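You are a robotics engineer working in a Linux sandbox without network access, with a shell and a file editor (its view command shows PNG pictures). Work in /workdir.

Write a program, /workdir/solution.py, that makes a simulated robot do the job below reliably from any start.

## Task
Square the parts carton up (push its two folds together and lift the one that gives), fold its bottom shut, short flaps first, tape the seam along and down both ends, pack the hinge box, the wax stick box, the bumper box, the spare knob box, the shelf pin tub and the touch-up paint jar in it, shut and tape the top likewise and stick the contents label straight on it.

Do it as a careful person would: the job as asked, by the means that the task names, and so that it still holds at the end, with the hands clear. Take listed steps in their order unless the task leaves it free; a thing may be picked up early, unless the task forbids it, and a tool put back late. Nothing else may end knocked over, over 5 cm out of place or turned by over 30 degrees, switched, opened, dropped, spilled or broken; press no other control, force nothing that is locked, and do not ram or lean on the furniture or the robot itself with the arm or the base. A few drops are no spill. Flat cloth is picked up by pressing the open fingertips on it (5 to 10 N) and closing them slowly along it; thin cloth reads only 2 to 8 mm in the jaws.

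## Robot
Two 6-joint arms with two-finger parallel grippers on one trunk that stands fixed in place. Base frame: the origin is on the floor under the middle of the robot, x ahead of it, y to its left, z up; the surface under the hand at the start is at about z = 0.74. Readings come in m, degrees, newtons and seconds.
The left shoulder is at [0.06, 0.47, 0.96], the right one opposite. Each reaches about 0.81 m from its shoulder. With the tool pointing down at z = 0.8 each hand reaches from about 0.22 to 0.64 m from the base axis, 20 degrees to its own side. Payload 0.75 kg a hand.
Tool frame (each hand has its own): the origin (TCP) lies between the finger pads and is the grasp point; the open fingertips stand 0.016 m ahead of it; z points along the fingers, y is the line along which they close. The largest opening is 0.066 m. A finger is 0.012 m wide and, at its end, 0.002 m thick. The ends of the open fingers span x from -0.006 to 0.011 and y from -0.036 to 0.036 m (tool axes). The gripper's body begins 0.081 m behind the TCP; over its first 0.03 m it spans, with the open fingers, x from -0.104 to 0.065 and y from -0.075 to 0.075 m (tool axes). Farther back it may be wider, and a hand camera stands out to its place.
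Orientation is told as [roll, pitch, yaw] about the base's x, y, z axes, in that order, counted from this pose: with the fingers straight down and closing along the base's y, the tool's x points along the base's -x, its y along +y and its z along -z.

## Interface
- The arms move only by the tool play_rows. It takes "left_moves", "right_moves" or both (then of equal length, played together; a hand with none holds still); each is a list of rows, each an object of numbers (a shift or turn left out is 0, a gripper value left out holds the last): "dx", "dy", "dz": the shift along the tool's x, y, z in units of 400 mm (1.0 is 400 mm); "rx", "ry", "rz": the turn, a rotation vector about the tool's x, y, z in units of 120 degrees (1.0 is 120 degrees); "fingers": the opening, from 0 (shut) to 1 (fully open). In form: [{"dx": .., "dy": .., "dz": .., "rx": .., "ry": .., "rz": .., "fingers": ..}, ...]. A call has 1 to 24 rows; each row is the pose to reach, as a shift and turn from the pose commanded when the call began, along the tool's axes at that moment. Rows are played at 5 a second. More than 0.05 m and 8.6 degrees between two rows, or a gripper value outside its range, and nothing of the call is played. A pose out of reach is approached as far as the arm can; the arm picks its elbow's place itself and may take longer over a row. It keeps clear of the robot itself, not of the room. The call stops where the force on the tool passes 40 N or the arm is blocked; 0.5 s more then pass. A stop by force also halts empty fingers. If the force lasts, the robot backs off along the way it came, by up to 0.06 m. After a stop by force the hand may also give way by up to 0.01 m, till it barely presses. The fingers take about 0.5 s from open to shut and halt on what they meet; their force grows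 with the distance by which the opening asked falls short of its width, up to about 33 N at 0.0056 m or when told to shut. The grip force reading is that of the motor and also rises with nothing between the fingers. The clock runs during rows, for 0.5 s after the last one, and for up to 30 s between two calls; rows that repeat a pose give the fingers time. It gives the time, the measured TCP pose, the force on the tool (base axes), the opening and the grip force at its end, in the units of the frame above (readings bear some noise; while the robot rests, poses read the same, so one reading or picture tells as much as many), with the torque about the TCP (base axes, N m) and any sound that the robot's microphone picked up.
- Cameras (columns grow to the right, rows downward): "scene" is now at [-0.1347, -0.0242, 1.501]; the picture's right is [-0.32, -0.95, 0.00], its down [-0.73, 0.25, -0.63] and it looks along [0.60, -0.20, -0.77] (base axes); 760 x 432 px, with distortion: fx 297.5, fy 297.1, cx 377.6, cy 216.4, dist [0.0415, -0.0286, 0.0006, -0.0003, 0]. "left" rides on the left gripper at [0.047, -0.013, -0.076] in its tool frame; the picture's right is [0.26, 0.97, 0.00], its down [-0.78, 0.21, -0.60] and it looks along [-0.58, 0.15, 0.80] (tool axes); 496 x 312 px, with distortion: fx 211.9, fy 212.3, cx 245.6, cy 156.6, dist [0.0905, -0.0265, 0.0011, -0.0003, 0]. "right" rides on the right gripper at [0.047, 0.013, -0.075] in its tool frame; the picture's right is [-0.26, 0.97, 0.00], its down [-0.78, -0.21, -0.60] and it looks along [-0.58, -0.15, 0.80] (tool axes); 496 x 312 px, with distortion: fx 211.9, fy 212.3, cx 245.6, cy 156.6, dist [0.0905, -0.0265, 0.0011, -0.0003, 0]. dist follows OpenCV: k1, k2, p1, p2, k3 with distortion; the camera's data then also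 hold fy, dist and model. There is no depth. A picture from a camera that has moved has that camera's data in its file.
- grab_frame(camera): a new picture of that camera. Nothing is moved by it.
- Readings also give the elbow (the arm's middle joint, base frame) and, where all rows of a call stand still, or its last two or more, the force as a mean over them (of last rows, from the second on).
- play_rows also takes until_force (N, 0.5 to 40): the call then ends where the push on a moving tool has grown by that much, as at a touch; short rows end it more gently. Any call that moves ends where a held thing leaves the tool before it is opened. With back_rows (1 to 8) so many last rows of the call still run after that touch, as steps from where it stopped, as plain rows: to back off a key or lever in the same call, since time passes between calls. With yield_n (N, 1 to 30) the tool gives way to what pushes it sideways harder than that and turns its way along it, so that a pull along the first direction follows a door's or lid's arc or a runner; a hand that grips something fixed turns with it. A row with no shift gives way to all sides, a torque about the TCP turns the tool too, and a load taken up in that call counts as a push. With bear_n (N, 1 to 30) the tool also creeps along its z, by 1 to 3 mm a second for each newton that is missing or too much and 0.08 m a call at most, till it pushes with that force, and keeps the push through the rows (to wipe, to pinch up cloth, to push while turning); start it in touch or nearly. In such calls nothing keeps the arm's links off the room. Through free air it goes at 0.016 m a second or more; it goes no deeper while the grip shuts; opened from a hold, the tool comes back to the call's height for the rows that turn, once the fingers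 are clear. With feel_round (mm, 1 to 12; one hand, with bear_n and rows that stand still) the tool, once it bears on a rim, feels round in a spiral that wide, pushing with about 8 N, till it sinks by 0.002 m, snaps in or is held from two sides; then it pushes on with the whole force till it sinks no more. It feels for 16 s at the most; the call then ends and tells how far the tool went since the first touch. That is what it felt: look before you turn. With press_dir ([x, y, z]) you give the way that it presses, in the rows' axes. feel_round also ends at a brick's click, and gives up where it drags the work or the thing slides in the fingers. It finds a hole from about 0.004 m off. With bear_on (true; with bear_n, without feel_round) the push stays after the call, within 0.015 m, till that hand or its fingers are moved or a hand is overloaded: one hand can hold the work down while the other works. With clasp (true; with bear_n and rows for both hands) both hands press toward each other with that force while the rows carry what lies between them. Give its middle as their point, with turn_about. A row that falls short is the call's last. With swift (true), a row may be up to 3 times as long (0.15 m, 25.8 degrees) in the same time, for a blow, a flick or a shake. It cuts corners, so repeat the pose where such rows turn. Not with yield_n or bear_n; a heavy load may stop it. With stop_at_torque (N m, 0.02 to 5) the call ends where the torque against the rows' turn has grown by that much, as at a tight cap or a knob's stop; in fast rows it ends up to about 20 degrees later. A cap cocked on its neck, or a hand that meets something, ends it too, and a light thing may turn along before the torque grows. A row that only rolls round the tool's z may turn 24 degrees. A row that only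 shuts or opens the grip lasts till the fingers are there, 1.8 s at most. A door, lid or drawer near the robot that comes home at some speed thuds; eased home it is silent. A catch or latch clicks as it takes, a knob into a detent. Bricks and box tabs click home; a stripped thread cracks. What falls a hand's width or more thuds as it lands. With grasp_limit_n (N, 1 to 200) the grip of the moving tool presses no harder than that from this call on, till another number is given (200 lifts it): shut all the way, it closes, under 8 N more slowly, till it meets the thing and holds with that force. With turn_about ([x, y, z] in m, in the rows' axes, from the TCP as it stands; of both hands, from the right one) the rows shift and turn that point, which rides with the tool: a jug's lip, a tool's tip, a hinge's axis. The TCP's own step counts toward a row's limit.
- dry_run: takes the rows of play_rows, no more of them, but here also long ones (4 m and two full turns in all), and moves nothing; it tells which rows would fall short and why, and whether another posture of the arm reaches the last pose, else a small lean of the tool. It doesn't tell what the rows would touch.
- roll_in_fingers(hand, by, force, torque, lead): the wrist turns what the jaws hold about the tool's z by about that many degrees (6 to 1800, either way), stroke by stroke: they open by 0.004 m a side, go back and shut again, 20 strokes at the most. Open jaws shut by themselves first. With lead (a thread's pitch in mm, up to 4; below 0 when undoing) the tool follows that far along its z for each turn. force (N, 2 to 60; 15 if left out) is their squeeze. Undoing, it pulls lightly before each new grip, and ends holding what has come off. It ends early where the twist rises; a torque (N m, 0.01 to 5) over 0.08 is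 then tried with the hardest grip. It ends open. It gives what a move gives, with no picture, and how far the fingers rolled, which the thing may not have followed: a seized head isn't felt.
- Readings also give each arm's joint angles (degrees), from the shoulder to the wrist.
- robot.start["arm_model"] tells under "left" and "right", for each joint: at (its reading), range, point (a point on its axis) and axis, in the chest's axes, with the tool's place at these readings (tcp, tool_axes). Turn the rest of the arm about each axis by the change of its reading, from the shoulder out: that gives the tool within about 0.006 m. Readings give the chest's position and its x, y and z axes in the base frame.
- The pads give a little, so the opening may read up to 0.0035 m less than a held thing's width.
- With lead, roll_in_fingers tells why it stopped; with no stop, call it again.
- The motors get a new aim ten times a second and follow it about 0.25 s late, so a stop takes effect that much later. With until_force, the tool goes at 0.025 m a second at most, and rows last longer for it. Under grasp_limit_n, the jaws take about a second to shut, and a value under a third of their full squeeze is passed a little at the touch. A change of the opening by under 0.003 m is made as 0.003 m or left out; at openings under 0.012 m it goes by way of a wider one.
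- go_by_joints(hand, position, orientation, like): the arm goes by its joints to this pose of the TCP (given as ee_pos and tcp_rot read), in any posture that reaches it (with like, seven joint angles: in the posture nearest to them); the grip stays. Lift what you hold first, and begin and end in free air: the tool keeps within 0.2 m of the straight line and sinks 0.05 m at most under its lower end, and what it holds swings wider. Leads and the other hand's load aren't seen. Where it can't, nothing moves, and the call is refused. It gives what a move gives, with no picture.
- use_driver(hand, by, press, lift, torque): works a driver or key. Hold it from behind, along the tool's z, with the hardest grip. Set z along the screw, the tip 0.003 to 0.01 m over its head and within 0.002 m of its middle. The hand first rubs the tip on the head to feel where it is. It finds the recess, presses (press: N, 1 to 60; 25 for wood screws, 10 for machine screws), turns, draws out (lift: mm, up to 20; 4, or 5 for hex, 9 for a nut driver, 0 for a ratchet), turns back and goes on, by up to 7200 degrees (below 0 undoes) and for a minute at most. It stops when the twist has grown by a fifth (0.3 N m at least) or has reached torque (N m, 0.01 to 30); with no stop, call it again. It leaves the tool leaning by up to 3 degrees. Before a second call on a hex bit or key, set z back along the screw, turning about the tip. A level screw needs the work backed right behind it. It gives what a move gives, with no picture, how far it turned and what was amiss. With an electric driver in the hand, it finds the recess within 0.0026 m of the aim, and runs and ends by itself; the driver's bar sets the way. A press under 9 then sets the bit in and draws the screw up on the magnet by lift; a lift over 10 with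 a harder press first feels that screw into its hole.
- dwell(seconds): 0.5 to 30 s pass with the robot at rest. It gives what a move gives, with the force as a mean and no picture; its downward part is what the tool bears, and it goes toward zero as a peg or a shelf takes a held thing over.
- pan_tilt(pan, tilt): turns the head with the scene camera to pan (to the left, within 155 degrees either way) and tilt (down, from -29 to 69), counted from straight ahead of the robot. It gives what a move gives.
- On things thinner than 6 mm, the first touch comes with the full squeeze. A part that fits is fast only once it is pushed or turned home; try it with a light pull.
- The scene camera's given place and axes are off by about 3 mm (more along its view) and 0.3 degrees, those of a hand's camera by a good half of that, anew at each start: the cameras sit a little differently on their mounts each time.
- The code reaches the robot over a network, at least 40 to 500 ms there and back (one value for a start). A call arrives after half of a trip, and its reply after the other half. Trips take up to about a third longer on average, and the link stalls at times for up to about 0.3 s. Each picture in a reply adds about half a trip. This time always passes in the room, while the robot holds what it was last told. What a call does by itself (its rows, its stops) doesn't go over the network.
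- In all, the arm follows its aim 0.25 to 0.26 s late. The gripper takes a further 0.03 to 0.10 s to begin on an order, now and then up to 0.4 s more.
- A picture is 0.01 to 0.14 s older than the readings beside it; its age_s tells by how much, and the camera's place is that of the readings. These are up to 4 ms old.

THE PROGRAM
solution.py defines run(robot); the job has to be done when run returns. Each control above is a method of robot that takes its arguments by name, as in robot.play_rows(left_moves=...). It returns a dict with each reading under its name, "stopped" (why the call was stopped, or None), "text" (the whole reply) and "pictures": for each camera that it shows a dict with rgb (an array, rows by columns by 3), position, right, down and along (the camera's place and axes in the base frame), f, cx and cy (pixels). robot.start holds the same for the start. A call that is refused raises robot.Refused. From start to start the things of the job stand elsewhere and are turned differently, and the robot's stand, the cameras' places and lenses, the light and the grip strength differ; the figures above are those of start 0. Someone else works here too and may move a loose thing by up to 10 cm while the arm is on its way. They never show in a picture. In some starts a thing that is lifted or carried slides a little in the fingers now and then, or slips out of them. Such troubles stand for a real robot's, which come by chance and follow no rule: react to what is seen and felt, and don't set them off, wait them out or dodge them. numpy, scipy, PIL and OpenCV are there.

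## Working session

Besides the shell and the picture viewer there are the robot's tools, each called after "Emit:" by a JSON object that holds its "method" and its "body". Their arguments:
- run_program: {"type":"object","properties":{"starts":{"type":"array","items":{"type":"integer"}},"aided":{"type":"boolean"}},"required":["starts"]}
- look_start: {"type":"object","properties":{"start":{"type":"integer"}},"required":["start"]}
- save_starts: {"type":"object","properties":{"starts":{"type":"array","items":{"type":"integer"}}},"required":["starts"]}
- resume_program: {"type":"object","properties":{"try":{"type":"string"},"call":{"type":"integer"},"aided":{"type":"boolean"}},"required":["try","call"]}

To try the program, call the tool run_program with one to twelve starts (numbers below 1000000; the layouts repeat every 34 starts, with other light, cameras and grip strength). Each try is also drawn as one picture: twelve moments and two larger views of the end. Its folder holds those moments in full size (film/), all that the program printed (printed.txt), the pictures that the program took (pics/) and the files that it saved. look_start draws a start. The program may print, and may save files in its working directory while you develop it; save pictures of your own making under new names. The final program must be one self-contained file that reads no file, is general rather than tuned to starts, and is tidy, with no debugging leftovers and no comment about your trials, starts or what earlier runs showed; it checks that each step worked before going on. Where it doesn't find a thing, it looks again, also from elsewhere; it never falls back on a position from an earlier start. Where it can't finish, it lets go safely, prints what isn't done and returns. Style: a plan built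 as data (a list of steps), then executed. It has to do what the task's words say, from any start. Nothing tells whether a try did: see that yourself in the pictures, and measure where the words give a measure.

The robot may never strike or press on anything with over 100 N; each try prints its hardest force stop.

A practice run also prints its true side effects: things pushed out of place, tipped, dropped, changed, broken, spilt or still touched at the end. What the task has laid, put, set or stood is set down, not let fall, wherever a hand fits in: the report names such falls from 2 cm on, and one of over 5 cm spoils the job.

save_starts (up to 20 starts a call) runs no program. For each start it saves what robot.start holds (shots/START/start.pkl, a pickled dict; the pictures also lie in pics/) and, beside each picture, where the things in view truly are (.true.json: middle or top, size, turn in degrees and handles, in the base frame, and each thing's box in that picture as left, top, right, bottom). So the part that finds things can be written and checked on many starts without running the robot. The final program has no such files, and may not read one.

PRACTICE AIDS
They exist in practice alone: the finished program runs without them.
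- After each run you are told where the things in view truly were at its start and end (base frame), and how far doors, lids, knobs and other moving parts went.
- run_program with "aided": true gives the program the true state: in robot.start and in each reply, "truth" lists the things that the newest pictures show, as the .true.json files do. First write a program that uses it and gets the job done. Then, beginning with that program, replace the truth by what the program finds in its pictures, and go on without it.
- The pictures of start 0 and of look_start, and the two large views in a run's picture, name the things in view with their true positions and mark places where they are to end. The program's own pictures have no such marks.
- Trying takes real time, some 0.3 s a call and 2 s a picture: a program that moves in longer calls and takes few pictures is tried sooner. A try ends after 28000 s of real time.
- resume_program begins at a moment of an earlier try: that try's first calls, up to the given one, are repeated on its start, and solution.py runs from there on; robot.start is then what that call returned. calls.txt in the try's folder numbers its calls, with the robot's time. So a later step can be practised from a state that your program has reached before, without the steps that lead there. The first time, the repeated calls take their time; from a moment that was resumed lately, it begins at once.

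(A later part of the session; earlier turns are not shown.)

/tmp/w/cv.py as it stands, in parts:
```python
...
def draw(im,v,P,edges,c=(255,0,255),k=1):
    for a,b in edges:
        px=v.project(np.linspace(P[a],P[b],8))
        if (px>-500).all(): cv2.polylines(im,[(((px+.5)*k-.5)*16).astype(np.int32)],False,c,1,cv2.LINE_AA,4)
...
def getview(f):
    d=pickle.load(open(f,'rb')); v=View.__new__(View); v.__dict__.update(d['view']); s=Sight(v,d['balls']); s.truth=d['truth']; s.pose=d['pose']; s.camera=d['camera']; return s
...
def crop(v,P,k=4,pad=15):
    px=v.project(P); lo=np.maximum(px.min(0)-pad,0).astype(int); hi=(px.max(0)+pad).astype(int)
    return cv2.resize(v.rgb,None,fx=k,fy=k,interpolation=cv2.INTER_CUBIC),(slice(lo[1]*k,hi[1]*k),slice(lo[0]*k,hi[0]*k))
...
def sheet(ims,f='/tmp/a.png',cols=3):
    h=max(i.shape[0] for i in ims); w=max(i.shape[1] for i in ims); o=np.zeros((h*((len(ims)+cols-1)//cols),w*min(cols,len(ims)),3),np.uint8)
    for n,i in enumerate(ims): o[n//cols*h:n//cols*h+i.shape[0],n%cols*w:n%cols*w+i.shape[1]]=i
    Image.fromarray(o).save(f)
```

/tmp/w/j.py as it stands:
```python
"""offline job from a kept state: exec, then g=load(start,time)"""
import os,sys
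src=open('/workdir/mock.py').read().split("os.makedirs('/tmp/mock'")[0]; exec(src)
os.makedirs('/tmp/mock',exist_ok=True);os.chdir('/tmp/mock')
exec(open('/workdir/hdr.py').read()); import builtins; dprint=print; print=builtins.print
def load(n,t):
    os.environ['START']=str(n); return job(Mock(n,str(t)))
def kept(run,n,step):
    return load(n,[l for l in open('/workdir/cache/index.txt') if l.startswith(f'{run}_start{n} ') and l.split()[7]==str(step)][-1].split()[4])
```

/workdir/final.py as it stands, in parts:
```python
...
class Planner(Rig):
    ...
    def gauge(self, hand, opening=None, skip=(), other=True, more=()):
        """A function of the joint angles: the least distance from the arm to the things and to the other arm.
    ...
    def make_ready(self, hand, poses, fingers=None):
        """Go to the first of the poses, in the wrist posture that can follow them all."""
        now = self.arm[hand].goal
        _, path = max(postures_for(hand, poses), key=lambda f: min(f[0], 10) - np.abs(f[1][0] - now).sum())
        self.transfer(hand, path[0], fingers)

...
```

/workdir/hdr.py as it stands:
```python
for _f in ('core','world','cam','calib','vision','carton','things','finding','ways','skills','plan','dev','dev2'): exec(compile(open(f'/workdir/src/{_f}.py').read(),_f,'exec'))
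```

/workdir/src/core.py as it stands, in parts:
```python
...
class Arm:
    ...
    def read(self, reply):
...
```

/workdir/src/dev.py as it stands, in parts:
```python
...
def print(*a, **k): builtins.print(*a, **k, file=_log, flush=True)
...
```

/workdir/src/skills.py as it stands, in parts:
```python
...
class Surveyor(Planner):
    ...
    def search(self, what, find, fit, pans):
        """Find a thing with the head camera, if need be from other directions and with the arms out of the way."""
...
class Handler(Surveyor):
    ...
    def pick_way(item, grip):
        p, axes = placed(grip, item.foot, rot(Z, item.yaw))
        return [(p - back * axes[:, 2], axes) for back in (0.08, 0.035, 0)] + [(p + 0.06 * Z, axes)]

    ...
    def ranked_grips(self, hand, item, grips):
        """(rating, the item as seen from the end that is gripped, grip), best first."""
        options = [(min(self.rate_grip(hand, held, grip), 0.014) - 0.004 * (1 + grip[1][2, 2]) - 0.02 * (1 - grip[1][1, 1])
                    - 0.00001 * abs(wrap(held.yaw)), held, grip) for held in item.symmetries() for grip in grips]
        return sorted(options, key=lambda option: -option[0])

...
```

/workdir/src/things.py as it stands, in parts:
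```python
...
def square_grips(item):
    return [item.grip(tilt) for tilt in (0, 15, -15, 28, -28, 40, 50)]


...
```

```bash
cd /workdir && sed -n 1,330p src/skills.py
```

```text
# ---------------------------------------------------------------- getting one's bearings

class Surveyor(Planner):
    lifted = False

    def __init__(self, robot):
        super().__init__(robot)
        self.head, self.items, self.packed, self.carried = None, {}, [], {}
        self.carton = self.placed = self.placed_for = None
        self.awkward = dict.fromkeys(ITEMS, 0)

    def scene(self, pan=-10, tilt=52):
        if self.head != (pan, tilt):
            self.call("pan_tilt", pan=pan, tilt=tilt)
            self.call("dwell", seconds=0.5)
            self.head = pan, tilt
        return self.look("scene")

    def rest(self, *hands):
        """Take the arms out of the head camera's view, unless they hold or press something."""
        for hand in hands or HANDS:
            busy = self.held[hand] is not None or self.arm[hand].push.any()
            if not busy and np.linalg.norm(self.target(hand)[0] - REST[hand][0]) > 0.03:
                self.transfer(hand, ik(hand, *REST[hand]))

    def calibrate(self):
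        """Find the errors of the joints, mounts and cameras from views of the taped rectangle."""
        self.swing(REST, {L: 1, R: 1})
        shots = [("scene", self.scene(*head), None) for head in ((-50, 58), (15, 50), (-20, 52))]
        mark = find_mark(shots[-1][1])
        for hand in HANDS:
            for p, angles in CALIBRATION_POSES[hand]:
                self.swing({hand: (vec(*p), aim(*angles))})
                self.call("dwell", seconds=0.5)
                shots.append((hand, self.picture(hand), self.arm[hand].q))
            self.swing({hand: REST[hand]})
        fit, support = fit_calibration(shots, mark)
        print(support, fit["mark"])  # DEV
        if min(support[L], support[R]) < 3:
            raise Trouble("the hand cameras see too little of the marked work place")
        self.use_calibration(fit)

    def use_calibration(self, fit):
        self.fit = fit  # DEV
        MOUNT.update(fit["mount"])
        self.camera_fix, self.mark = fit["camera"], vec(*fit["mark"], TABLE)
        for hand, arm in self.arm.items():
            arm.goal, arm.offset = arm.goal + fit["offset"][hand], fit["offset"][hand]
        self.things["back of the bench"] = [block(self.mark + vec(0.32, 1.0, 0.14), (0.2, 0.7, 0.28))]

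    def map_bench(self):
        self.rest()
        views = [self.scene(35), self.scene(10)]
        self.clutter = Clutter(views, self.mark)
        return views[-1]

    def survey(self):
        """Find all the things of the job, and the bare places on the bench."""
        view = self.map_bench()
        self.things["card"] = [find_card(view, self.mark)]
        self.see_feeder()
        self.note_items(view, ITEMS)
        self.see_gun()
        self.see_flat()
        missing = [name for name in ITEMS if name not in self.items]
        if missing:
            raise Trouble(f"cannot find the {missing[0]}")

    def search(self, what, find, fit, pans):
        """Find a thing with the head camera, if need be from other directions and with the arms out of the way."""
        for pan, least in zip(pans, (0.72, 0.66, 0.6)):
            view = self.scene(pan)
            thing, score = find(view)
            thing, share = fit(thing, [view])
            check(self, what, thing, score, share)  # DEV
            if score > 0.3 and share > least:
                return thing
            self.rest()
        raise Trouble(f"cannot find the {what}")

    def see_feeder(self):
        self.feeder = self.search("label", lambda view: find_label(view, (0.35, self.mark[1] + 0.17), (0.8, self.mark[1] + 0.65)),
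                                  fit_label, (0, 10, -10))
        self.things.update(feeder=self.feeder.blocks(), label=self.feeder.label_blocks())
        return self.feeder

    def see_gun(self):
        self.gun = self.search("tape gun", lambda view: find_gun(view, (0.18, -1.05), (0.85, self.mark[1] - 0.1)), fit_gun, (-35, -45, -25))
        self.things["gun"] = self.gun.blocks()
        return self.gun

    def see_flat(self):
        """Find the carton lying flat or, once its fold has been lifted, opened by any angle."""
        if self.lifted:
            view = self.scene(-20)
            tube, share = max((fit_carton(lying_tube(self.flat, angle), [view]) for angle in (85, 65, 45, 22)), key=lambda fit: fit[1])
            check(self, "carton", tube, share)  # DEV
            if share > 0.8 and tube.shear < 80:
                self.flat, self.things["carton"] = flattened(tube), tube.blocks()
                return self.flat
        self.flat = self.search("flat carton", lambda view: find_flat(view, (0.12, -0.85), (0.8, 0.2)), fit_flat, (-20, -30, -10))
        self.things["carton"] = self.flat.blocks()
        return self.flat

    def note_item(self, item):
        self.items[item.name], self.things[item.name] = item, item.blocks()

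    def all_but(self, name):
        """The blocks of the things that an item can neither be in nor on."""
        return self.blocks((name, "robot", "bench", "label", "carton"))

    def note_items(self, view, names):
        """Note where the picture shows the items, unless they are seen, or may be hidden, where they are known to be."""
        for name in names:
            known = self.items.get(name)
            item, sure = find_item(name, view, self.mark + vec(-0.18, -0.05, 0), (0.72, 0.8), self.all_but(name))
            check(self, name, item, sure, filling(known, view) if known else -1)  # DEV
            if known is not None and (np.linalg.norm(item.foot - known.foot) < 0.012 or likeness(known, view) > min(sure, 0.45)
                                      or view.sees(known.points(), self.blocks((name, "bench"))).mean() < 0.4):
                continue
            if sure > (0.3 if item.round else 0.13):
                self.note_item(item)


# ---------------------------------------------------------------- moving the items

class Handler(Surveyor):
    @staticmethod
    def pick_way(item, grip):
        p, axes = placed(grip, item.foot, rot(Z, item.yaw))
        return [(p - back * axes[:, 2], axes) for back in (0.08, 0.035, 0)] + [(p + 0.06 * Z, axes)]

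    def rate_grip(self, hand, item, grip):
        return self.rate(hand, self.pick_way(item, grip), item.fingers(0.02), (item.name, "bench"))

    def ranked_grips(self, hand, item, grips):
        """(rating, the item as seen from the end that is gripped, grip), best first."""
        options = [(min(self.rate_grip(hand, held, grip), 0.014) - 0.004 * (1 + grip[1][2, 2]) - 0.02 * (1 - grip[1][1, 1])
                    - 0.00001 * abs(wrap(held.yaw)), held, grip) for held in item.symmetries() for grip in grips]
        return sorted(options, key=lambda option: -option[0])

    def see_item(self, hand, known):
        """Find an item with a hand's camera, near where it is known to be."""
        view = self.look(hand)
        seen, sure = find_item(known.name, view, known.foot - 0.13, known.foot + 0.13, self.all_but(known.name))
        check(self, known.name, seen, sure, filling(known, view))  # DEV
        if (sure < 0.25 or np.linalg.norm(seen.foot - known.foot) > 0.04) and filling(known, view) > 0.7:
            seen = Item(known.name, known.foot, known.yaw, known.size)
        elif sure < 0.2:
            raise Missing(f"the {known.name} is not where it was")
        self.note_item(seen)
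        return seen

    def pick(self, hand, name, choose):
        """Pick an item up; choose(item) gives the item as it is to be gripped, and the grip."""
        for _ in range(4):
            item, grip = choose(self.items[name])
            self.make_ready(hand, self.pick_way(item, grip), 1)
            self.settle(hand)
            seen = self.see_item(hand, self.items[name])
            seen.yaw = item.yaw + (0 if item.round else wrap(seen.yaw - item.yaw, 90 if name == KNOB else 180))
            if np.linalg.norm(seen.foot - item.foot) < 0.012 and abs(seen.yaw - item.yaw) < 12:
                break
        else:
            raise Trouble(f"the {name} does not keep its place")
        _, near, at, up = self.pick_way(seen, grip)
        slant = seen.size[1] * (1 / grip[1][1, 1] - 1) * 1.6
        self.go(hand, *near, fingers=seen.fingers(0.02 + slant))
        self.settle(hand)
        if not self.go(hand, *at, step=0.012):
            self.go(hand, *raised(at, 0.004), step=0.012)
        self.settle(hand, 0.003, 1)
        show(self, hand, 'pick')  # DEV
        there = filling(seen, self.look(hand)); print('  there', name, round(there, 2))
        width = self.grip(hand, 0) if there > 0.45 else 0.0
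        print('  width', width)  # DEV
        if not min(seen.size[:2]) - 0.0035 - 0.002 * seen.round < width < seen.size[1] + 0.006 + slant:
            self.grip(hand, 1)
            self.go(hand, *up)
            raise Trouble(f"the fingers missed the {name}")
        del self.things[name]
        self.held[hand], self.arm[hand].load, self.carried[hand] = seen.balls(grip), (0.6, np.zeros(3)), (seen, grip)
        self.go(hand, *up, step=0.02)
        self.check_holding(hand, seen.size[1])
        return seen, grip

    def check_holding(self, hand, width):
        if self.arm[hand].opening < width - 0.01:
            self.let_go(hand)
            raise Slipped(f"something slipped out of the {hand} hand")

    def lower(self, hand, pose):
        """Set what the hand holds down at the pose; after a stop the arm may have backed off, so it goes down again, less far."""
        if not any(self.go(hand, *raised(pose, up), step=0.007) for up in (0, 0.004, 0.009)):
            self.go(hand, *raised(pose, 0.016), step=0.007)

    def set_down(self, hand, item, grip):
        hover, near, at, up = self.pick_way(item, grip)
        self.make_ready(hand, [up, at, hover])
        self.go(hand, *raised(at, 0.015))
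        self.settle(hand)
        self.check_holding(hand, item.size[1])
        self.lower(hand, raised(at, -0.002))
        self.let_go(hand)
        self.grip(hand, (self.arm[hand].opening + 0.014) / FULL_OPENING)
        self.trace({hand: [near, hover]})
        self.note_item(item)

    def can_be_packed(self, item):
        return self.ranked_grips(L, item, packing_grips(item)[:1])[0][0] > 0.006

    def free_spot(self, hand, item, grip, places, yaws, margin, suits):
        """The item at the first of the places where it can be set down, and which suits it."""
        stack = stacked(self.blocks((item.name, "bench")))
        for place in places:
            for yaw in yaws:
                spot = Item(item.name, place, yaw, item.size)
                outline = np.vstack([spot.points(), place + np.outer((1, -1), heading(yaw + 90)) * (item.size[1] / 2 + 0.009)])
                if (self.clutter.room(outline) > margin and distances(outline, stack).min() > 0.025
                        and self.rate_grip(hand, spot, grip) > 0.008 and suits(spot)):
                    return spot
        return None

    def move_item(self, hand, name, grips, *where):
        """Bring an item to a free spot; the arguments after its grips are those of free_spot."""
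        spots = []

        def choose(item):
            for rating, held, grip in self.ranked_grips(hand, item, grips(item))[:8]:
                spots.append(rating > 0.002 - 0.003 * min(self.awkward[name], 3) and self.free_spot(hand, held, grip, *where))
                if spots[-1]:
                    print('  grip', hand, round(rating, 4), round(held.yaw), turn_of(grip[1] @ DOWN).round(), spots[-1].foot, spots[-1].yaw)  # DEV
                    return held, grip
            self.awkward[name] += 1
            raise OutOfReach(f"the {hand} hand finds no grip on the {name}")

        _, grip = self.pick(hand, name, choose)
        self.set_down(hand, spots[-1], grip)

    def aside(self):
        """The items that stand out of the way of the work on the carton."""
        return [item for item in self.items.values() if item.foot[1] > 0.30]

    def leaves_all_in_reach(self, spot):
        known, self.things[spot.name] = self.things[spot.name], spot.blocks()
        near = [item for item in self.aside() if item.name != spot.name and np.linalg.norm(item.foot - spot.foot) < 0.17]
        good = all(map(self.can_be_packed, [spot] + near))
        self.things[spot.name] = known
        return good

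    def bring_nearer(self, name):
        """Bring an item that the left hand cannot take well to the middle of the bench."""
        self.map_bench()
        item = self.items[name]
        ways = [(R, square_grips, 0.004), (L, slanting_grips, 0), (R, slanting_grips, 0)]
        hand, grips, _ = max(ways, key=lambda way: self.ranked_grips(way[0], item, way[1](item))[0][0] + way[2])
        middle = vec(0.36, 0.02, TABLE) if hand == R else vec(0.42, 0.1, TABLE)
        places = sorted((middle + vec(x, y, 0) for x in np.arange(-0.08, 0.14, 0.02) for y in np.arange(-0.1, 0.16, 0.02)),
                        key=lambda p: np.linalg.norm(p - middle))
        self.move_item(hand, name, grips, places, (0, 180, 40, -140, -45, 135, 90, -90), 0.012,
                       lambda spot: self.ranked_grips(L, spot, square_grips(spot))[0][0] > 0.01)
        if hand == R:
            self.rest(R)

    def set_aside(self, name):
        item = self.items[name]
        if self.ranked_grips(L, item, square_grips(item))[0][0] < 0.007:
            self.bring_nearer(name)
        places = [vec(x, y, TABLE) for x in np.arange(0.28, 0.54, 0.015) for y in np.arange(0.315, 0.72, 0.005)]
        places = sorted((p for p in places if self.clutter.room([p]) > 0.03), key=lambda p: 0.03 * p[1] + 0.01 * p[0] - self.clutter.room([p]))
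        self.move_item(L, name, square_grips, places, (0, 180), 0.003, self.leaves_all_in_reach)

    def clear_one(self):
        """Set aside the nearest item that is in the way of the work on the carton."""
        waiting = [item for item in self.items.values() if item not in self.aside()]
        if waiting:
            self.set_aside(min(waiting, key=lambda item: (self.awkward[item.name], np.linalg.norm(item.foot - MOUNT[L][0]))).name)
            self.note_items(self.scene(10), [item.name for item in self.items.values() if item not in self.aside()])


# ---------------------------------------------------------------- squaring and carrying the carton

NOT_CARTON = ("carton", "bench")
CLASP_FINGERS, SHUT = {L: 0, R: 0.85}, {L: 0, R: 0}


class Erector(Handler):
    def note_carton(self, carton):
        self.carton, self.things["carton"] = carton, carton.blocks()
        return carton

    def see_carton(self):
        for pan, least in ((-10, 0.8), (-10, 0.8), (5, 0.78), (-25, 0.76)):
            view = self.scene(pan)
            carton, share = fit_carton(self.carton, [view])
            if share < 0.85:
                other, its_share = find_carton(self.carton, view)
                if its_share > share + 0.1 * (np.linalg.norm(other.centre - carton.centre) > 0.02):
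                    carton, share = other, its_share
            check(self, "carton", carton, share)  # DEV
            if share > least:
                return self.note_carton(carton)
            self.rest()
        raise Trouble(f"cannot find the carton {self.carton.stance}")

    def get_ready(self, see, ways, fingers):
        """Bring the hands to the first poses of ways(thing), and again if the thing has been moved meanwhile."""
        thing = see()
        for _ in range(4):
            planned = ways(thing)
            for hand in planned:
                self.make_ready(hand, planned[hand], fingers[hand])
            thing = see()
            if all(np.linalg.norm(ways(thing)[hand][0][0] - planned[hand][0][0]) < 0.012 for hand in planned):
                for hand in planned:
                    if np.linalg.norm(self.target(hand)[0] - planned[hand][0][0]) > 0.02:
                        self.make_ready(hand, planned[hand], fingers[hand])
                return thing
        raise Trouble("the carton does not keep its place")

    def squaring_ratings(self, flat):
        tube = lying_tube(flat)
        yield self.clearance(flat.surface()) - 0.005
        yield self.clearance(Carton(flat.at(-0.145), flat.yaw, LYING, shear=-45).surface()) - 0.005
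        left, right = squaring_ways(flat)
        yield self.rate(L, left, 0, NOT_CARTON)
        yield self.rate(R, sum(right, []), 1, NOT_CARTON)
        yield self.rate_both(joined(beside((tube.centre, tube.yaw, 90)), clasp(tube.centre, tube.yaw, 90)),
```

```bash
cd /workdir && grep -h "passed its limit" runs/08[5-9]_start*/log.txt runs/09*_start*/log.txt | wc -l; grep -c "passed its limit" runs/08[7-9]_start*/log.txt runs/09*_start*/log.txt | grep -v ":0"; sed -n 30,60p runs/091_start70/log.txt; cat > /tmp/w/t72.py <<'E'
exec(open('/tmp/w/j.py').read())
g=kept('091',70,5)
name=JAR if 'JAR' in globals() else 'touch-up paint jar'
item=g.items[name]
print(item.foot, np.degrees(g.arm[L].goal).round())
_f=g.follow
def f(paths,*a,**k):
    for h,p in paths.items():
        print('follow',h,len(p))
        for i,q in enumerate(p): print('   ',i+1,np.degrees(q).round(),fk(h,q)[0].round(3),round(g.gauge(h)(q),3))
    return _f(paths,*a,**k)
g.follow=f
_b=g.by_joints
def b(h,q):
    print('byjoints',np.degrees(q).round()); return _b(h,q)
g.by_joints=b
r,held,grip=g.ranked_grips(L,item,square_grips(item))[0]
print(r,held.yaw)
g.make_ready(L,g.pick_way(held,grip),1)
E
python3 /tmp/w/t72.py
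```

```text
46
runs/087_start12/log.txt:1
runs/087_start14/log.txt:2
runs/087_start15/log.txt:2
runs/087_start5/log.txt:2
runs/088_start34/log.txt:2
runs/088_start36/log.txt:1
runs/088_start45/log.txt:4
runs/089_start46/log.txt:1
runs/089_start47/log.txt:2
runs/089_start52/log.txt:1
runs/090_start70/log.txt:5
runs/090_start73/log.txt:2
runs/090_start74/log.txt:5
runs/090_start80/log.txt:2
runs/090_start84/log.txt:5
runs/091_start107/log.txt:1
runs/091_start70/log.txt:5
#96 pick l p[0.387 0.059 0.759] e[-1.  2. -0.] dq[ 0.  -0.2  0.5  0.  -0.1 -0. ] F[-3.  5.  0.] o0.0601
  there bumper box 0.97
  width 0.0383
#105 see wax stick box [1. 2.] -1 [0.69 0.77]
#105 see spare knob box [2. 2.] -3 [0.78 0.84]
#105 see shelf pin tub [2. 2.] 0 [0.94 0.99]
#105 see touch-up paint jar [-1.  1.] 0 [0.9  0.91]
KEEP 3 set the items aside time 230.0 n 105
== 4 set the items aside t=230 real 213
  grip right 0.0131 90 [0. 0. 0.] [0.36 0.02 0.74] 0
#116 see wax stick box [-1.  2.] 0 [0.8  0.94]
#119 pick r p[ 0.261 -0.141  0.759] e[-1. -1. -0.] dq[ 0.1  0.  -0.  -0.3  0.2  0.2] F[-3. -3. -0.] o0.0521
  there wax stick box 0.99
  width 0.031
  grip left 0.014 0 [0. 0. 0.] [0.37  0.545 0.74 ] 0
#133 see wax stick box [-0.  1.] 0 [0.87 0.94]
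#135 pick l p[0.357 0.021 0.759] e[-0.  1. -1.] dq[-0.   0.1  0.   0.1  0.1 -0.2] F[-8. 12.  1.] o0.0521
  there wax stick box 0.99
  width 0.031
#145 see spare knob box [3. 1.] -8 [0.78 0.84]
#145 see shelf pin tub [2. 2.] 0 [0.93 0.98]
#145 see touch-up paint jar [-1.  1.] 0 [0.9 0.9]
KEEP 4 set the items aside time 324.7 n 145
== 5 set the items aside t=325 real 287
  grip left 0.0127 -40 [  0. -40.   0.] [0.295 0.635 0.74 ] 180
#151 see shelf pin tub [0. 2.] 0 [0.6  0.84]
#156 pick l p[ 0.356 -0.121  0.76 ] e[ 0. -0.  0.] dq[ 0.1 -0.1  0.1 -0.2 -0.3  0.2] F[ 1. -3. -0.] o0.0611
  there shelf pin tub 0.74
  width 0.0383
#170 see spare knob box [3. 1.] -5 [0.73 0.84]
#170 see touch-up paint jar [-1.  1.] 0 [0.89 0.89]
[ 0.434  -0.0978  0.74  ] [  21.   35.   96.   13.   87. -164.]
0.012464177772475913 -60.0
follow left 39
    1 [  19.   35.   96.   13.   86. -160.] [0.359 0.626 0.819] 0.051
    2 [  17.   35.   95.   13.   84. -155.] [0.372 0.616 0.817] 0.052
    3 [  15.   35.   94.   12.   83. -151.] [0.384 0.605 0.816] 0.047
    4 [  13.   35.   94.   12.   81. -147.] [0.397 0.594 0.815] 0.043
    5 [  11.   35.   93.   11.   80. -142.] [0.409 0.582 0.814] 0.042
    6 [   9.   35.   93.   11.   79. -138.] [0.42  0.57  0.813] 0.042
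    7 [   7.   35.   92.   10.   77. -133.] [0.431 0.557 0.813] 0.042
    8 [   6.   35.   91.   10.   76. -129.] [0.442 0.543 0.813] 0.043
    9 [   4.   35.   91.    9.   75. -124.] [0.453 0.528 0.813] 0.049
    10 [   2.   35.   90.    9.   73. -120.] [0.463 0.513 0.813] 0.053
    11 [  -0.   35.   90.    8.   72. -116.] [0.472 0.497 0.814] 0.054
    12 [  -2.   35.   89.    8.   71. -111.] [0.481 0.481 0.815] 0.055
    13 [  -4.   35.   88.    7.   69. -107.] [0.489 0.464 0.816] 0.056
    14 [  -6.   35.   88.    7.   68. -102.] [0.497 0.447 0.817] 0.057
    15 [ -8.  34.  87.   6.  66. -98.] [0.503 0.429 0.819] 0.057
    16 [-10.  34.  87.   6.  65. -94.] [0.51  0.41  0.821] 0.053
    17 [-12.  34.  86.   5.  64. -89.] [0.515 0.391 0.823] 0.05
    18 [-14.  34.  85.   5.  62. -85.] [0.52  0.372 0.826] 0.048
    19 [-16.  34.  85.   4.  61. -80.] [0.524 0.352 0.828] 0.048
    20 [-18.  34.  84.   4.  60. -76.] [0.527 0.332 0.831] 0.05
    21 [-20.  34.  84.   3.  58. -72.] [0.529 0.312 0.835] 0.051
    22 [-22.  34.  83.   3.  57. -67.] [0.53  0.291 0.838] 0.046
    23 [-24.  34.  82.   3.  56. -63.] [0.531 0.271 0.842] 0.043
    24 [-26.  34.  82.   2.  54. -58.] [0.53  0.25  0.846] 0.042
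    25 [-28.  34.  81.   2.  53. -54.] [0.529 0.228 0.851] 0.042
    26 [-30.  34.  80.   1.  52. -50.] [0.526 0.207 0.855] 0.045
    27 [-32.  34.  80.   1.  50. -45.] [0.523 0.186 0.86 ] 0.057
    28 [-34.  34.  79.   0.  49. -41.] [0.519 0.165 0.865] 0.058
    29 [-36.  34.  79.  -0.  47. -36.] [0.513 0.144 0.871] 0.058
    30 [-38.  34.  78.  -1.  46. -32.] [0.507 0.123 0.876] 0.054
    31 [-40.  34.  77.  -1.  45. -28.] [0.5   0.102 0.882] 0.058
    32 [-42.  34.  77.  -2.  43. -23.] [0.492 0.081 0.889] 0.058
    33 [-44.  34.  76.  -2.  42. -19.] [0.483 0.061 0.895] 0.058
    34 [-46.  34.  76.  -3.  41. -14.] [0.473 0.041 0.902] 0.058
    35 [-48.  34.  75.  -3.  39. -10.] [0.461 0.021 0.909] 0.058
    36 [-50.  34.  74.  -4.  38.  -5.] [0.449 0.002 0.916] 0.058
    37 [-52.  34.  74.  -4.  37.  -1.] [ 0.437 -0.017  0.923] 0.058
    38 [-54.  34.  73.  -5.  35.   3.] [ 0.423 -0.036  0.931] 0.058
    39 [-55.  34.  73.  -5.  34.   8.] [ 0.408 -0.053  0.938] 0.058
follow left 4
    1 [-55.  36.  74.  -6.  30.   9.] [ 0.409 -0.056  0.911] 0.056
    2 [-55.  38.  76.  -7.  26.  10.] [ 0.409 -0.056  0.883] 0.054
    3 [-55.  41.  77.  -8.  23.  11.] [ 0.409 -0.056  0.855] 0.052
    4 [-55.  43.  78.  -9.  19.  12.] [ 0.408 -0.053  0.828] 0.047
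```

```bash
cd /workdir && ls runs/091_start70 runs/091_start70/views | head -60 | tr '\n' ' '; sed -n 1,12p runs/091_start70/log.txt; grep -n "passed its limit" runs/090_start70/log.txt runs/090_start74/log.txt runs/090_start84/log.txt runs/088_start45/log.txt | cut -c1-170;  cat > /tmp/w/t73.py <<'E'
exec(open('/tmp/w/cv.py').read())
ims=[]
for n in ('0170s','0176s'):
    v=getview(f'/workdir/runs/091_start70/views/{n}.pkl'); ims.append(cv2.resize(v.rgb,None,fx=2,fy=2,interpolation=cv2.INTER_CUBIC))
    print({k:(t.get('centre'),t.get('size')) for k,t in v.truth.items() if 'flap' not in k and 'wall' not in k})
sheet(ims,cols=1)
E
python3 /tmp/w/t73.py
```

```text
runs/091_start70: calls.txt film film.png log.txt pics printed.txt solution.py top.png views  runs/091_start70/views: 0004s.pkl 0007s.pkl 0010s.pkl 0013l.pkl 0016l.pkl 0019l.pkl 0022l.pkl 0026l.pkl 0029l.pkl 0032l.pkl 0037r.pkl 0040r.pkl 0043r.pkl 0046r.pkl 0050r.pkl 0053r.pkl 0056r.pkl 0061s.pkl 0064s.pkl 0067s.pkl 0070s.pkl 0073s.pkl 0076l.pkl 0081l.pkl 0091s.pkl 0094l.pkl 0097l.pkl 0105s.pkl 0109s.pkl 0112s.pkl 0116r.pkl 0120r.pkl 0133l.pkl 0136l.pkl 0145s.pkl 0151l.pkl 0157l.pkl 0170s.pkl 0176s.pkl 0181l.pkl 0187l.pkl 0203s.pkl 0209s.pkl 0212s.pkl 0215r.pkl 0218r.pkl 0232l.pkl 0235l.pkl == 0 calibrate the arms and cameras t=0 real 0
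{'left': np.int64(7), 'right': np.int64(7), 'scene': np.int64(3)} [ 0.4293 -0.3937]
KEEP 0 calibrate the arms and cameras time 126.0 n 58
== 1 find the things t=126 real 96
#67 see label [0. 1.] -0 [0.76 1.  ]
#67 see hinge box [1. 2.] 1 [ 0.95 -1.  ]
#67 see wax stick box [1. 2.] -0 [ 0.68 -1.  ]
#67 see bumper box [4. 1.] -2 [ 0.63 -1.  ]
#67 see spare knob box [3. 0.] -11 [ 0.72 -1.  ]
#67 see shelf pin tub [2. 2.] 0 [ 0.94 -1.  ]
#67 see touch-up paint jar [-1.  1.] 0 [ 0.9 -1. ]
#70 see tape gun [1. 2.] -1 [0.9 1. ]
runs/090_start70/log.txt:94:   >> 276 ['stopped in row 5 (left hand): the force on the tool passed its limit at 40 N (the readings are from after the stop); the commanded
runs/090_start70/log.txt:110:   >> 296 ['stopped in row 6 (left hand): the force on the tool passed its limit at 40 N (the readings are from after the stop); the commande
runs/090_start70/log.txt:129:   >> 322 ['stopped in row 4 (left hand): the force on the tool passed its limit at 40 N (the readings are from after the stop); the commande
runs/090_start70/log.txt:145:   >> 342 ['stopped in row 6 (left hand): the force on the tool passed its limit at 40 N (the readings are from after the stop); the commande
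runs/090_start70/log.txt:161:   >> 363 ['stopped in row 6 (left hand): the force on the tool passed its limit at 40 N (the readings are from after the stop); the commande
runs/090_start74/log.txt:93:   >> 255 ['stopped in row 15 (right hand): the force on the tool passed its limit at 46 N (the readings are from after the stop); the command
runs/090_start74/log.txt:97:   >> 269 ['stopped in row 5 (left hand): the force on the tool passed its limit at 40 N (the readings are from after the stop); the commanded
runs/090_start74/log.txt:116:   >> 296 ['stopped in row 4 (left hand): the force on the tool passed its limit at 40 N (the readings are from after the stop); the commande
runs/090_start74/log.txt:132:   >> 318 ['stopped in row 6 (left hand): the force on the tool passed its limit at 40 N (the readings are from after the stop); the commande
runs/090_start74/log.txt:151:   >> 345 ['stopped in row 7 (left hand): the force on the tool passed its limit at 40 N (the readings are from after the stop); the commande
runs/090_start84/log.txt:98:   >> 272 ['stopped in row 4 (left hand): the force on the tool passed its limit at 40 N (the readings are from after the stop); the commanded
runs/090_start84/log.txt:114:   >> 291 ['stopped in row 6 (left hand): the force on the tool passed its limit at 40 N (the readings are from after the stop); the commande
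runs/090_start84/log.txt:130:   >> 312 ['stopped in row 7 (left hand): the force on the tool passed its limit at 40 N (the readings are from after the stop); the commande
runs/090_start84/log.txt:146:   >> 332 ['stopped in row 6 (left hand): the force on the tool passed its limit at 40 N (the readings are from after the stop); the commande
runs/090_start84/log.txt:165:   >> 360 ['stopped in row 5 (left hand): the force on the tool passed its limit at 40 N (the readings are from after the stop); the commande
runs/088_start45/log.txt:98:   >> 225 ['stopped in row 10 (right hand): the force on the tool passed its limit at 43 N (the readings are from after the stop); the command
runs/088_start45/log.txt:398:   >> 732 ['stopped in row 9 (right hand): the force on the tool passed its limit at 46 N (the readings are from after the stop); the command
runs/088_start45/log.txt:400:   >> 733 ['stopped in row 5 (right hand): the force on the tool passed its limit at 59 N (the readings are from after the stop); the command
runs/088_start45/log.txt:401:   >> 735 ['stopped in row 6 (right hand): the force on the tool passed its limit at 49 N (the readings are from after the stop); the command
{'parts carton': ([0.39, -0.347, 0.742], [0.24, 0.101, 0.004]), 'hinge box': ([0.297, 0.447, 0.76], [0.078, 0.044, 0.04]), 'inside': (None, [0.228, 0.158]), 'wax stick box': ([0.372, 0.543, 0.751], [0.075, 0.032, 0.022]), 'bumper box': ([0.354, 0.355, 0.75], [0.062, 0.04, 0.02]), 'spare knob box': ([0.538, -0.135, 0.76], [0.046, 0.042, 0.04]), 'shelf pin tub': ([0.298, 0.634, 0.757], [0.041, 0.041, 0.034]), 'touch-up paint jar': ([0.435, -0.099, 0.761], [0.041, 0.041, 0.042]), 'contents label': ([0.551, 0.021, 0.815], [0.076, 0.114, 0.0]), 'blue plug': ([0.456, 0.307, 0.747], [0.014, 0.014, 0.048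]), 'blue light lead': ([0.346, 0.355, 0.743], None), 'wiring chart': ([0.716, 0.565, 0.873], [0.42, 0.188, 0.265]), 'red tape gun': ([0.498, -0.717, 0.769], [0.307, 0.125, 0.058])}
{'parts carton': ([0.39, -0.347, 0.742], [0.24, 0.101, 0.004]), 'hinge box': ([0.297, 0.447, 0.76], [0.078, 0.044, 0.04]), 'inside': (None, [0.228, 0.158]), 'wax stick box': ([0.372, 0.543, 0.751], [0.075, 0.032, 0.022]), 'bumper box': ([0.354, 0.355, 0.75], [0.062, 0.04, 0.02]), 'spare knob box': ([0.538, -0.135, 0.76], [0.046, 0.042, 0.04]), 'shelf pin tub': ([0.298, 0.634, 0.757], [0.041, 0.041, 0.034]), 'touch-up paint jar': ([0.435, -0.099, 0.761], [0.041, 0.041, 0.042]), 'contents label': ([0.551, 0.021, 0.815], [0.076, 0.114, 0.0]), 'blue light lead': ([0.346, 0.355, 0.743], None), 'blue plug': ([0.456, 0.307, 0.747], [0.014, 0.014, 0.048]), 'green plug': ([0.456, 0.218, 0.747], [0.014, 0.014, 0.048]), 'red tape gun': ([0.498, -0.717, 0.769], [0.307, 0.125, 0.058]), 'green light lead': ([0.346, 0.17, 0.743], None)}
```

View /tmp/a.png

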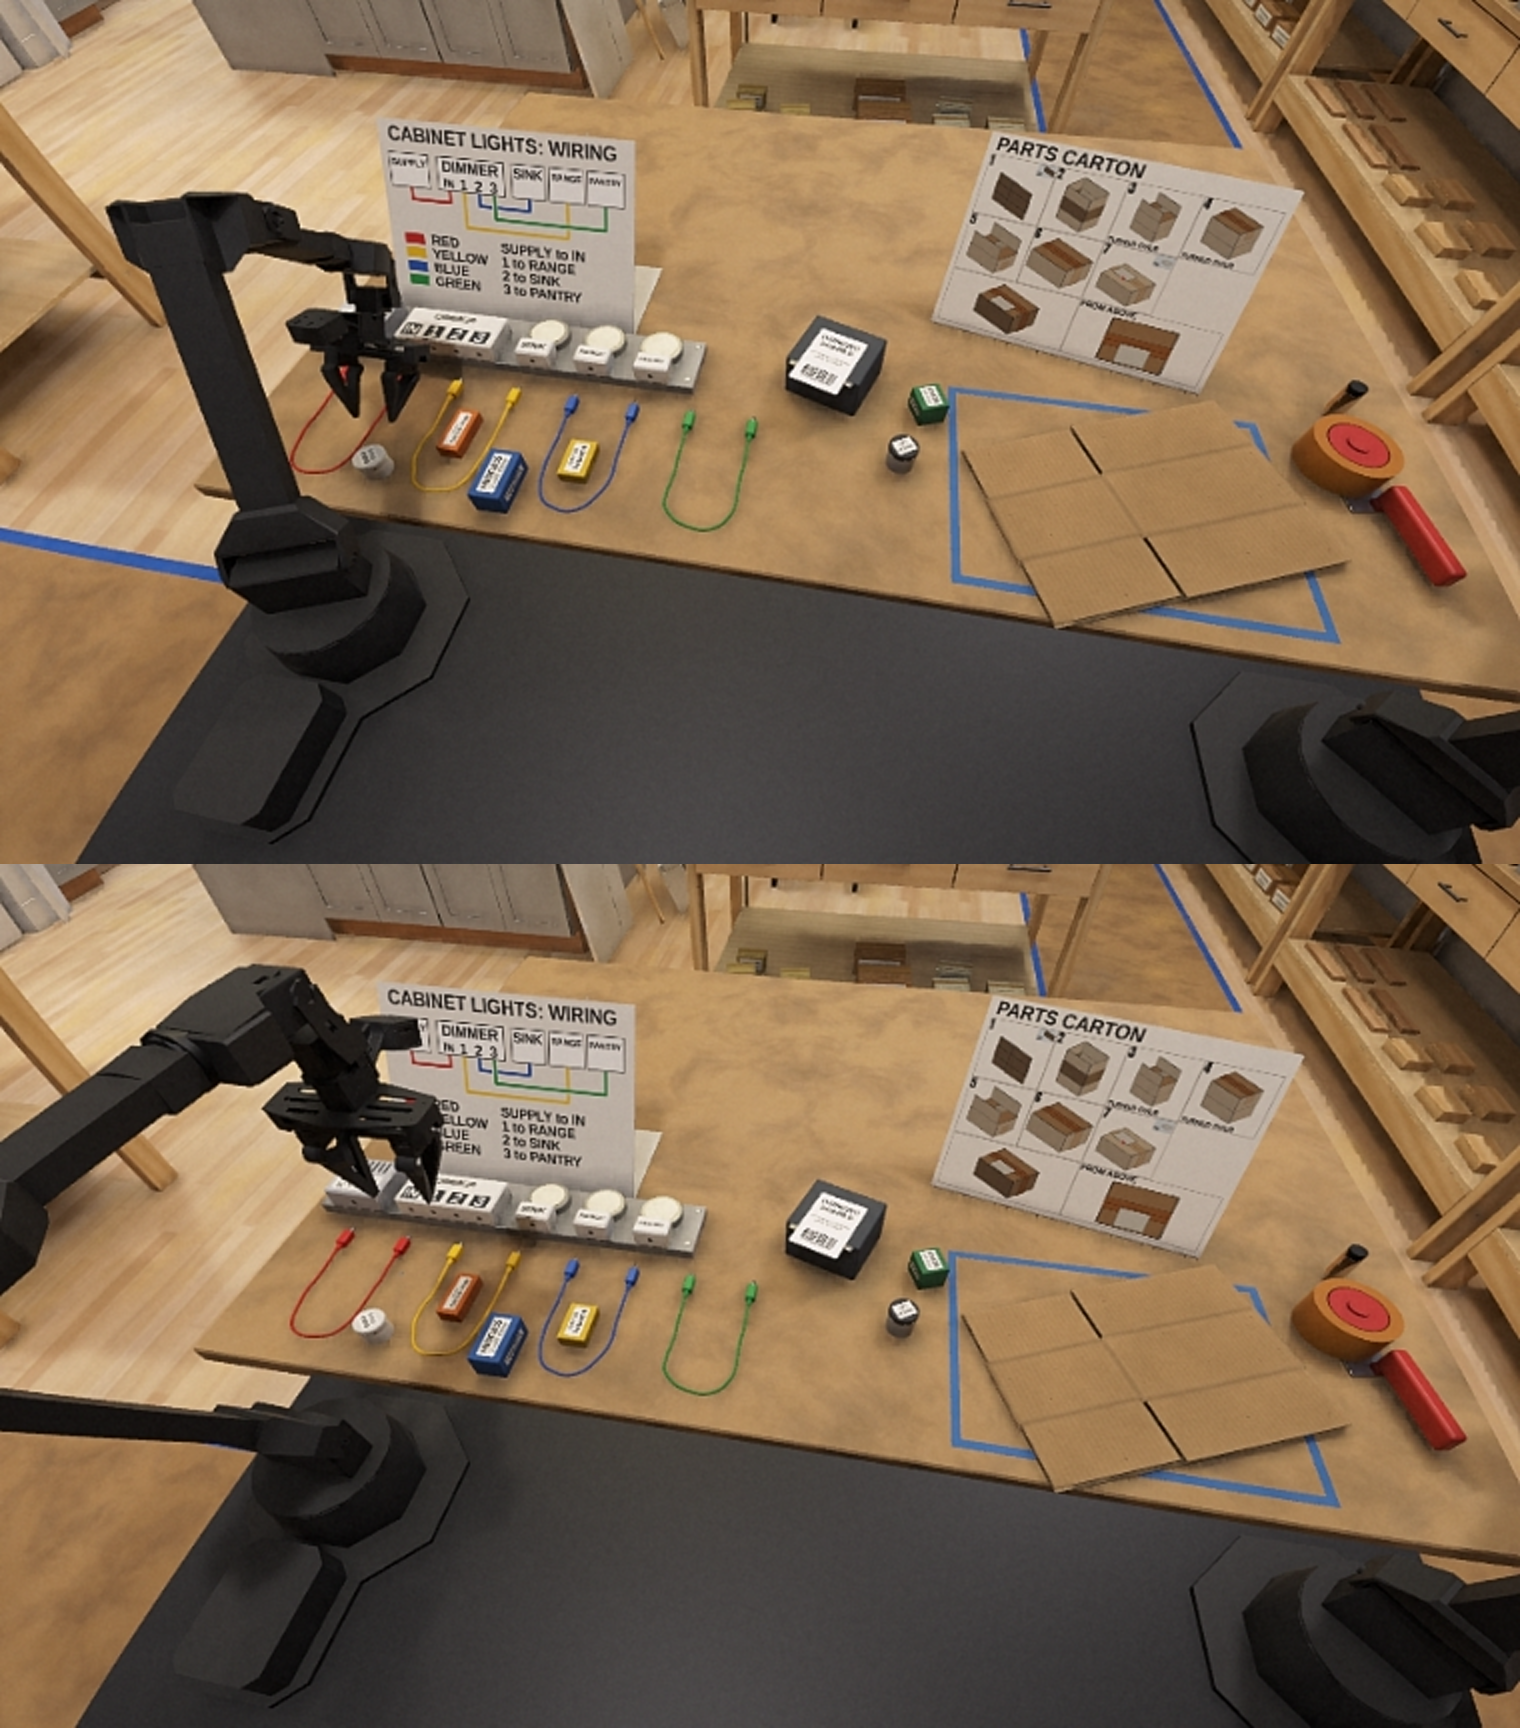

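```bash
cd /workdir && python3 - <<'E'
import json,glob,collections,numpy as np
D=collections.defaultdict(list)
for f in sorted(glob.glob('shots/*/pics/*.true.json')+glob.glob('shots/*/*.true.json')):
    j=json.load(open(f)); j=j if isinstance(j,list) else j.get('things',j)
    for t in j:
        D[t['name']].append((f.split('/')[1],t.get('centre'),t.get('size'),t.get('yaw')))
for n,v in D.items():
    if 'flap' in n or 'wall' in n: continue
    c=np.array([a[1] for a in v if a[1] is not None])
    if len(c): print(n,len(v),c.min(0),c.max(0),v[0][2])
E
sed -n '/^class Clutter/,/^def /p' src/*.py
```

```text
hinge box 60 [ 0.29  -0.042  0.76 ] [0.417 0.152 0.76 ] [0.078, 0.044, 0.04]
wax stick box 60 [ 0.263 -0.143  0.751] [0.515 0.046 0.751] [0.075, 0.032, 0.022]
bumper box 60 [ 0.37  -0.076  0.75 ] [0.633 0.265 0.75 ] [0.062, 0.04, 0.02]
spare knob box 60 [ 0.314 -0.169  0.76 ] [0.575 0.208 0.76 ] [0.046, 0.042, 0.04]
shelf pin tub 60 [ 0.331 -0.123  0.757] [0.615 0.261 0.757] [0.041, 0.041, 0.034]
touch-up paint jar 60 [ 0.329 -0.151  0.761] [0.581 0.202 0.761] [0.041, 0.041, 0.042]
contents label 60 [ 0.505 -0.141  0.815] [0.644 0.105 0.815] [0.076, 0.114, 0.0]
parts carton 39 [ 0.39  -0.347  0.742] [ 0.47  -0.161  0.742] [0.24, 0.101, 0.004]
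blue plug 6 [0.456 0.353 0.747] [0.506 0.453 0.747] [0.014, 0.014, 0.048]
blue light lead 6 [0.346 0.305 0.743] [0.396 0.405 0.743] None
green light lead 27 [0.346 0.17  0.743] [0.396 0.32  0.743] None
green plug 24 [0.456 0.122 0.747] [0.506 0.368 0.747] [0.014, 0.014, 0.048]
label feeder 9 [0.531 0.015 0.777] [0.624 0.062 0.777] [0.12, 0.118, 0.075]
wiring chart 3 [0.716 0.515 0.873] [0.716 0.515 0.873] [0.42, 0.188, 0.265]
class Clutter:
    """A map of the bench: how far each place is from anything that lies there, and how far to the left its front is bare."""

    def __init__(self, views, mark):
        self.xs, self.ys = grid((0.15, -0.35), (0.75, 0.85), 0.003)
        x, y = np.meshgrid(self.xs, self.ys, indexing="ij")
        points, bare = np.stack([x, y, np.full_like(x, TABLE + 0.003)], -1), np.zeros(x.shape, bool)
        taken = x < mark[0] - 0.19
        for view in views:
            seen = view.sees(points.reshape(-1, 3)).reshape(x.shape)
            odd = np.max([view.tint(name) for name in ("blue", "green", "yellow", "red", "grey")] + [view.tint("orange") - 0.25], 0)
            odd = view.sample(odd, view.project(points)) > 0.3
            odd &= y > mark[1] + 0.25
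            taken, bare = taken | seen & odd, bare | seen & ~odd
        self.free = ndimage.distance_transform_edt(bare & ~taken) * 0.003
        front = (taken & (np.abs(x - mark[0] + 0.08) < 0.06) & (y > mark[1] + 0.48)).sum(0) > 5
        self.bare_to = self.ys[front].min(initial=self.ys[-1])

    def room(self, points):
        at = (np.asarray(points)[:, :2] - [self.xs[0], self.ys[0]]) / 0.003
        return float(ndimage.map_coordinates(self.free, at.T, order=1).min())


def share_inside(item, K, view):
```

```bash
cd /workdir && cat > /tmp/w/t74.py <<'E'
exec(open('/tmp/w/cv.py').read())
import glob,re
D={}
for d in sorted(glob.glob('/workdir/runs/09[01]_start*')):
    m=re.search(r'\} \[ *(\S+) +(\S+?) *\]',open(d+'/log.txt').read()); mark=vec(float(m.group(1)),float(m.group(2)),0)
    for f in ('0061s','0064s'):
        v=getview(f'{d}/views/{f}.pkl')
        for k,t in v.truth.items():
            if t.get('centre') is not None and not any(w in k for w in('flap','wall','box','tub','jar','carton')): D.setdefault(k,[]).append((np.array(t['centre'])-mark,t.get('size'),t.get('yaw'),np.array(t['centre']),t.get('foot_top_z')))
for k,v in D.items():
    c=np.array([a[0] for a in v]); c2=np.array([a[3] for a in v]); print(k,len(v),c.min(0).round(3),c.max(0).round(3),'abs',c2.min(0),c2.max(0),v[0][1],v[0][4],min(a[2] or 0 for a in v),max(a[2] or 0 for a in v))
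E
python3 /tmp/w/t74.py
```

```text
contents label 48 [0.024 0.299 0.815] [0.166 0.427 0.815] abs [ 0.505 -0.141  0.815] [0.644 0.105 0.815] [0.076, 0.114, 0.0] [0.814, 0.816] -109.0 -79.0
blue light lead 48 [-0.085  0.748  0.743] [-0.082  0.752  0.743] abs [0.346 0.305 0.743] [0.396 0.505 0.743] None None 0 0
blue plug 48 [0.025 0.7   0.747] [0.028 0.8   0.747] abs [0.456 0.257 0.747] [0.506 0.553 0.747] [0.014, 0.014, 0.048] [0.74, 0.754] -90.0 -90.0
green light lead 46 [-0.085  0.563  0.743] [-0.082  0.567  0.743] abs [0.346 0.17  0.743] [0.396 0.32  0.743] None None 0 0
green plug 48 [0.025 0.516 0.747] [0.028 0.615 0.747] abs [0.456 0.168 0.747] [0.506 0.272 0.747] [0.014, 0.014, 0.048] [0.74, 0.754] -90.0 -90.0
red tape gun 26 [-0.01  -0.347  0.769] [ 0.069 -0.282  0.769] abs [ 0.47  -0.731  0.769] [ 0.518 -0.537  0.769] [0.307, 0.125, 0.058] [0.74, 0.798] -2.0 25.0
```

```bash
cd /workdir && cat > /tmp/w/t75.py <<'E'
exec(open('/tmp/w/cv.py').read())
import glob,re
ims=[]
for s,f in ((70,'0176s'),(84,'0061s'),(83,'0061s'),(107,'0061s')):
    d=f'/workdir/runs/091_start{s}'
    m=re.search(r'\} \[ *(\S+) +(\S+?) *\]',open(d+'/log.txt').read()); mark=vec(float(m.group(1)),float(m.group(2)),TABLE); print(mark)
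    v=getview(f'{d}/views/{f}.pkl')
    c,h=mark+vec(.165,.93,.03),vec(.06,.36,.03)
    P=np.array([c+h*s for s in product((-1,1),repeat=3)])
    E=[(a,b) for a in range(8) for b in range(a) if bin(a^b).count('1')==1]
    im,sl=crop(v,P,4,25); draw(im,v,P,E,k=4); ims.append(im[sl])
sheet(ims,cols=2)
E
python3 /tmp/w/t75.py
```

```text
[ 0.4293 -0.3937  0.74  ]
[ 0.4789 -0.3465  0.74  ]
[ 0.4811 -0.247   0.74  ]
[ 0.4783 -0.3464  0.74  ]
```

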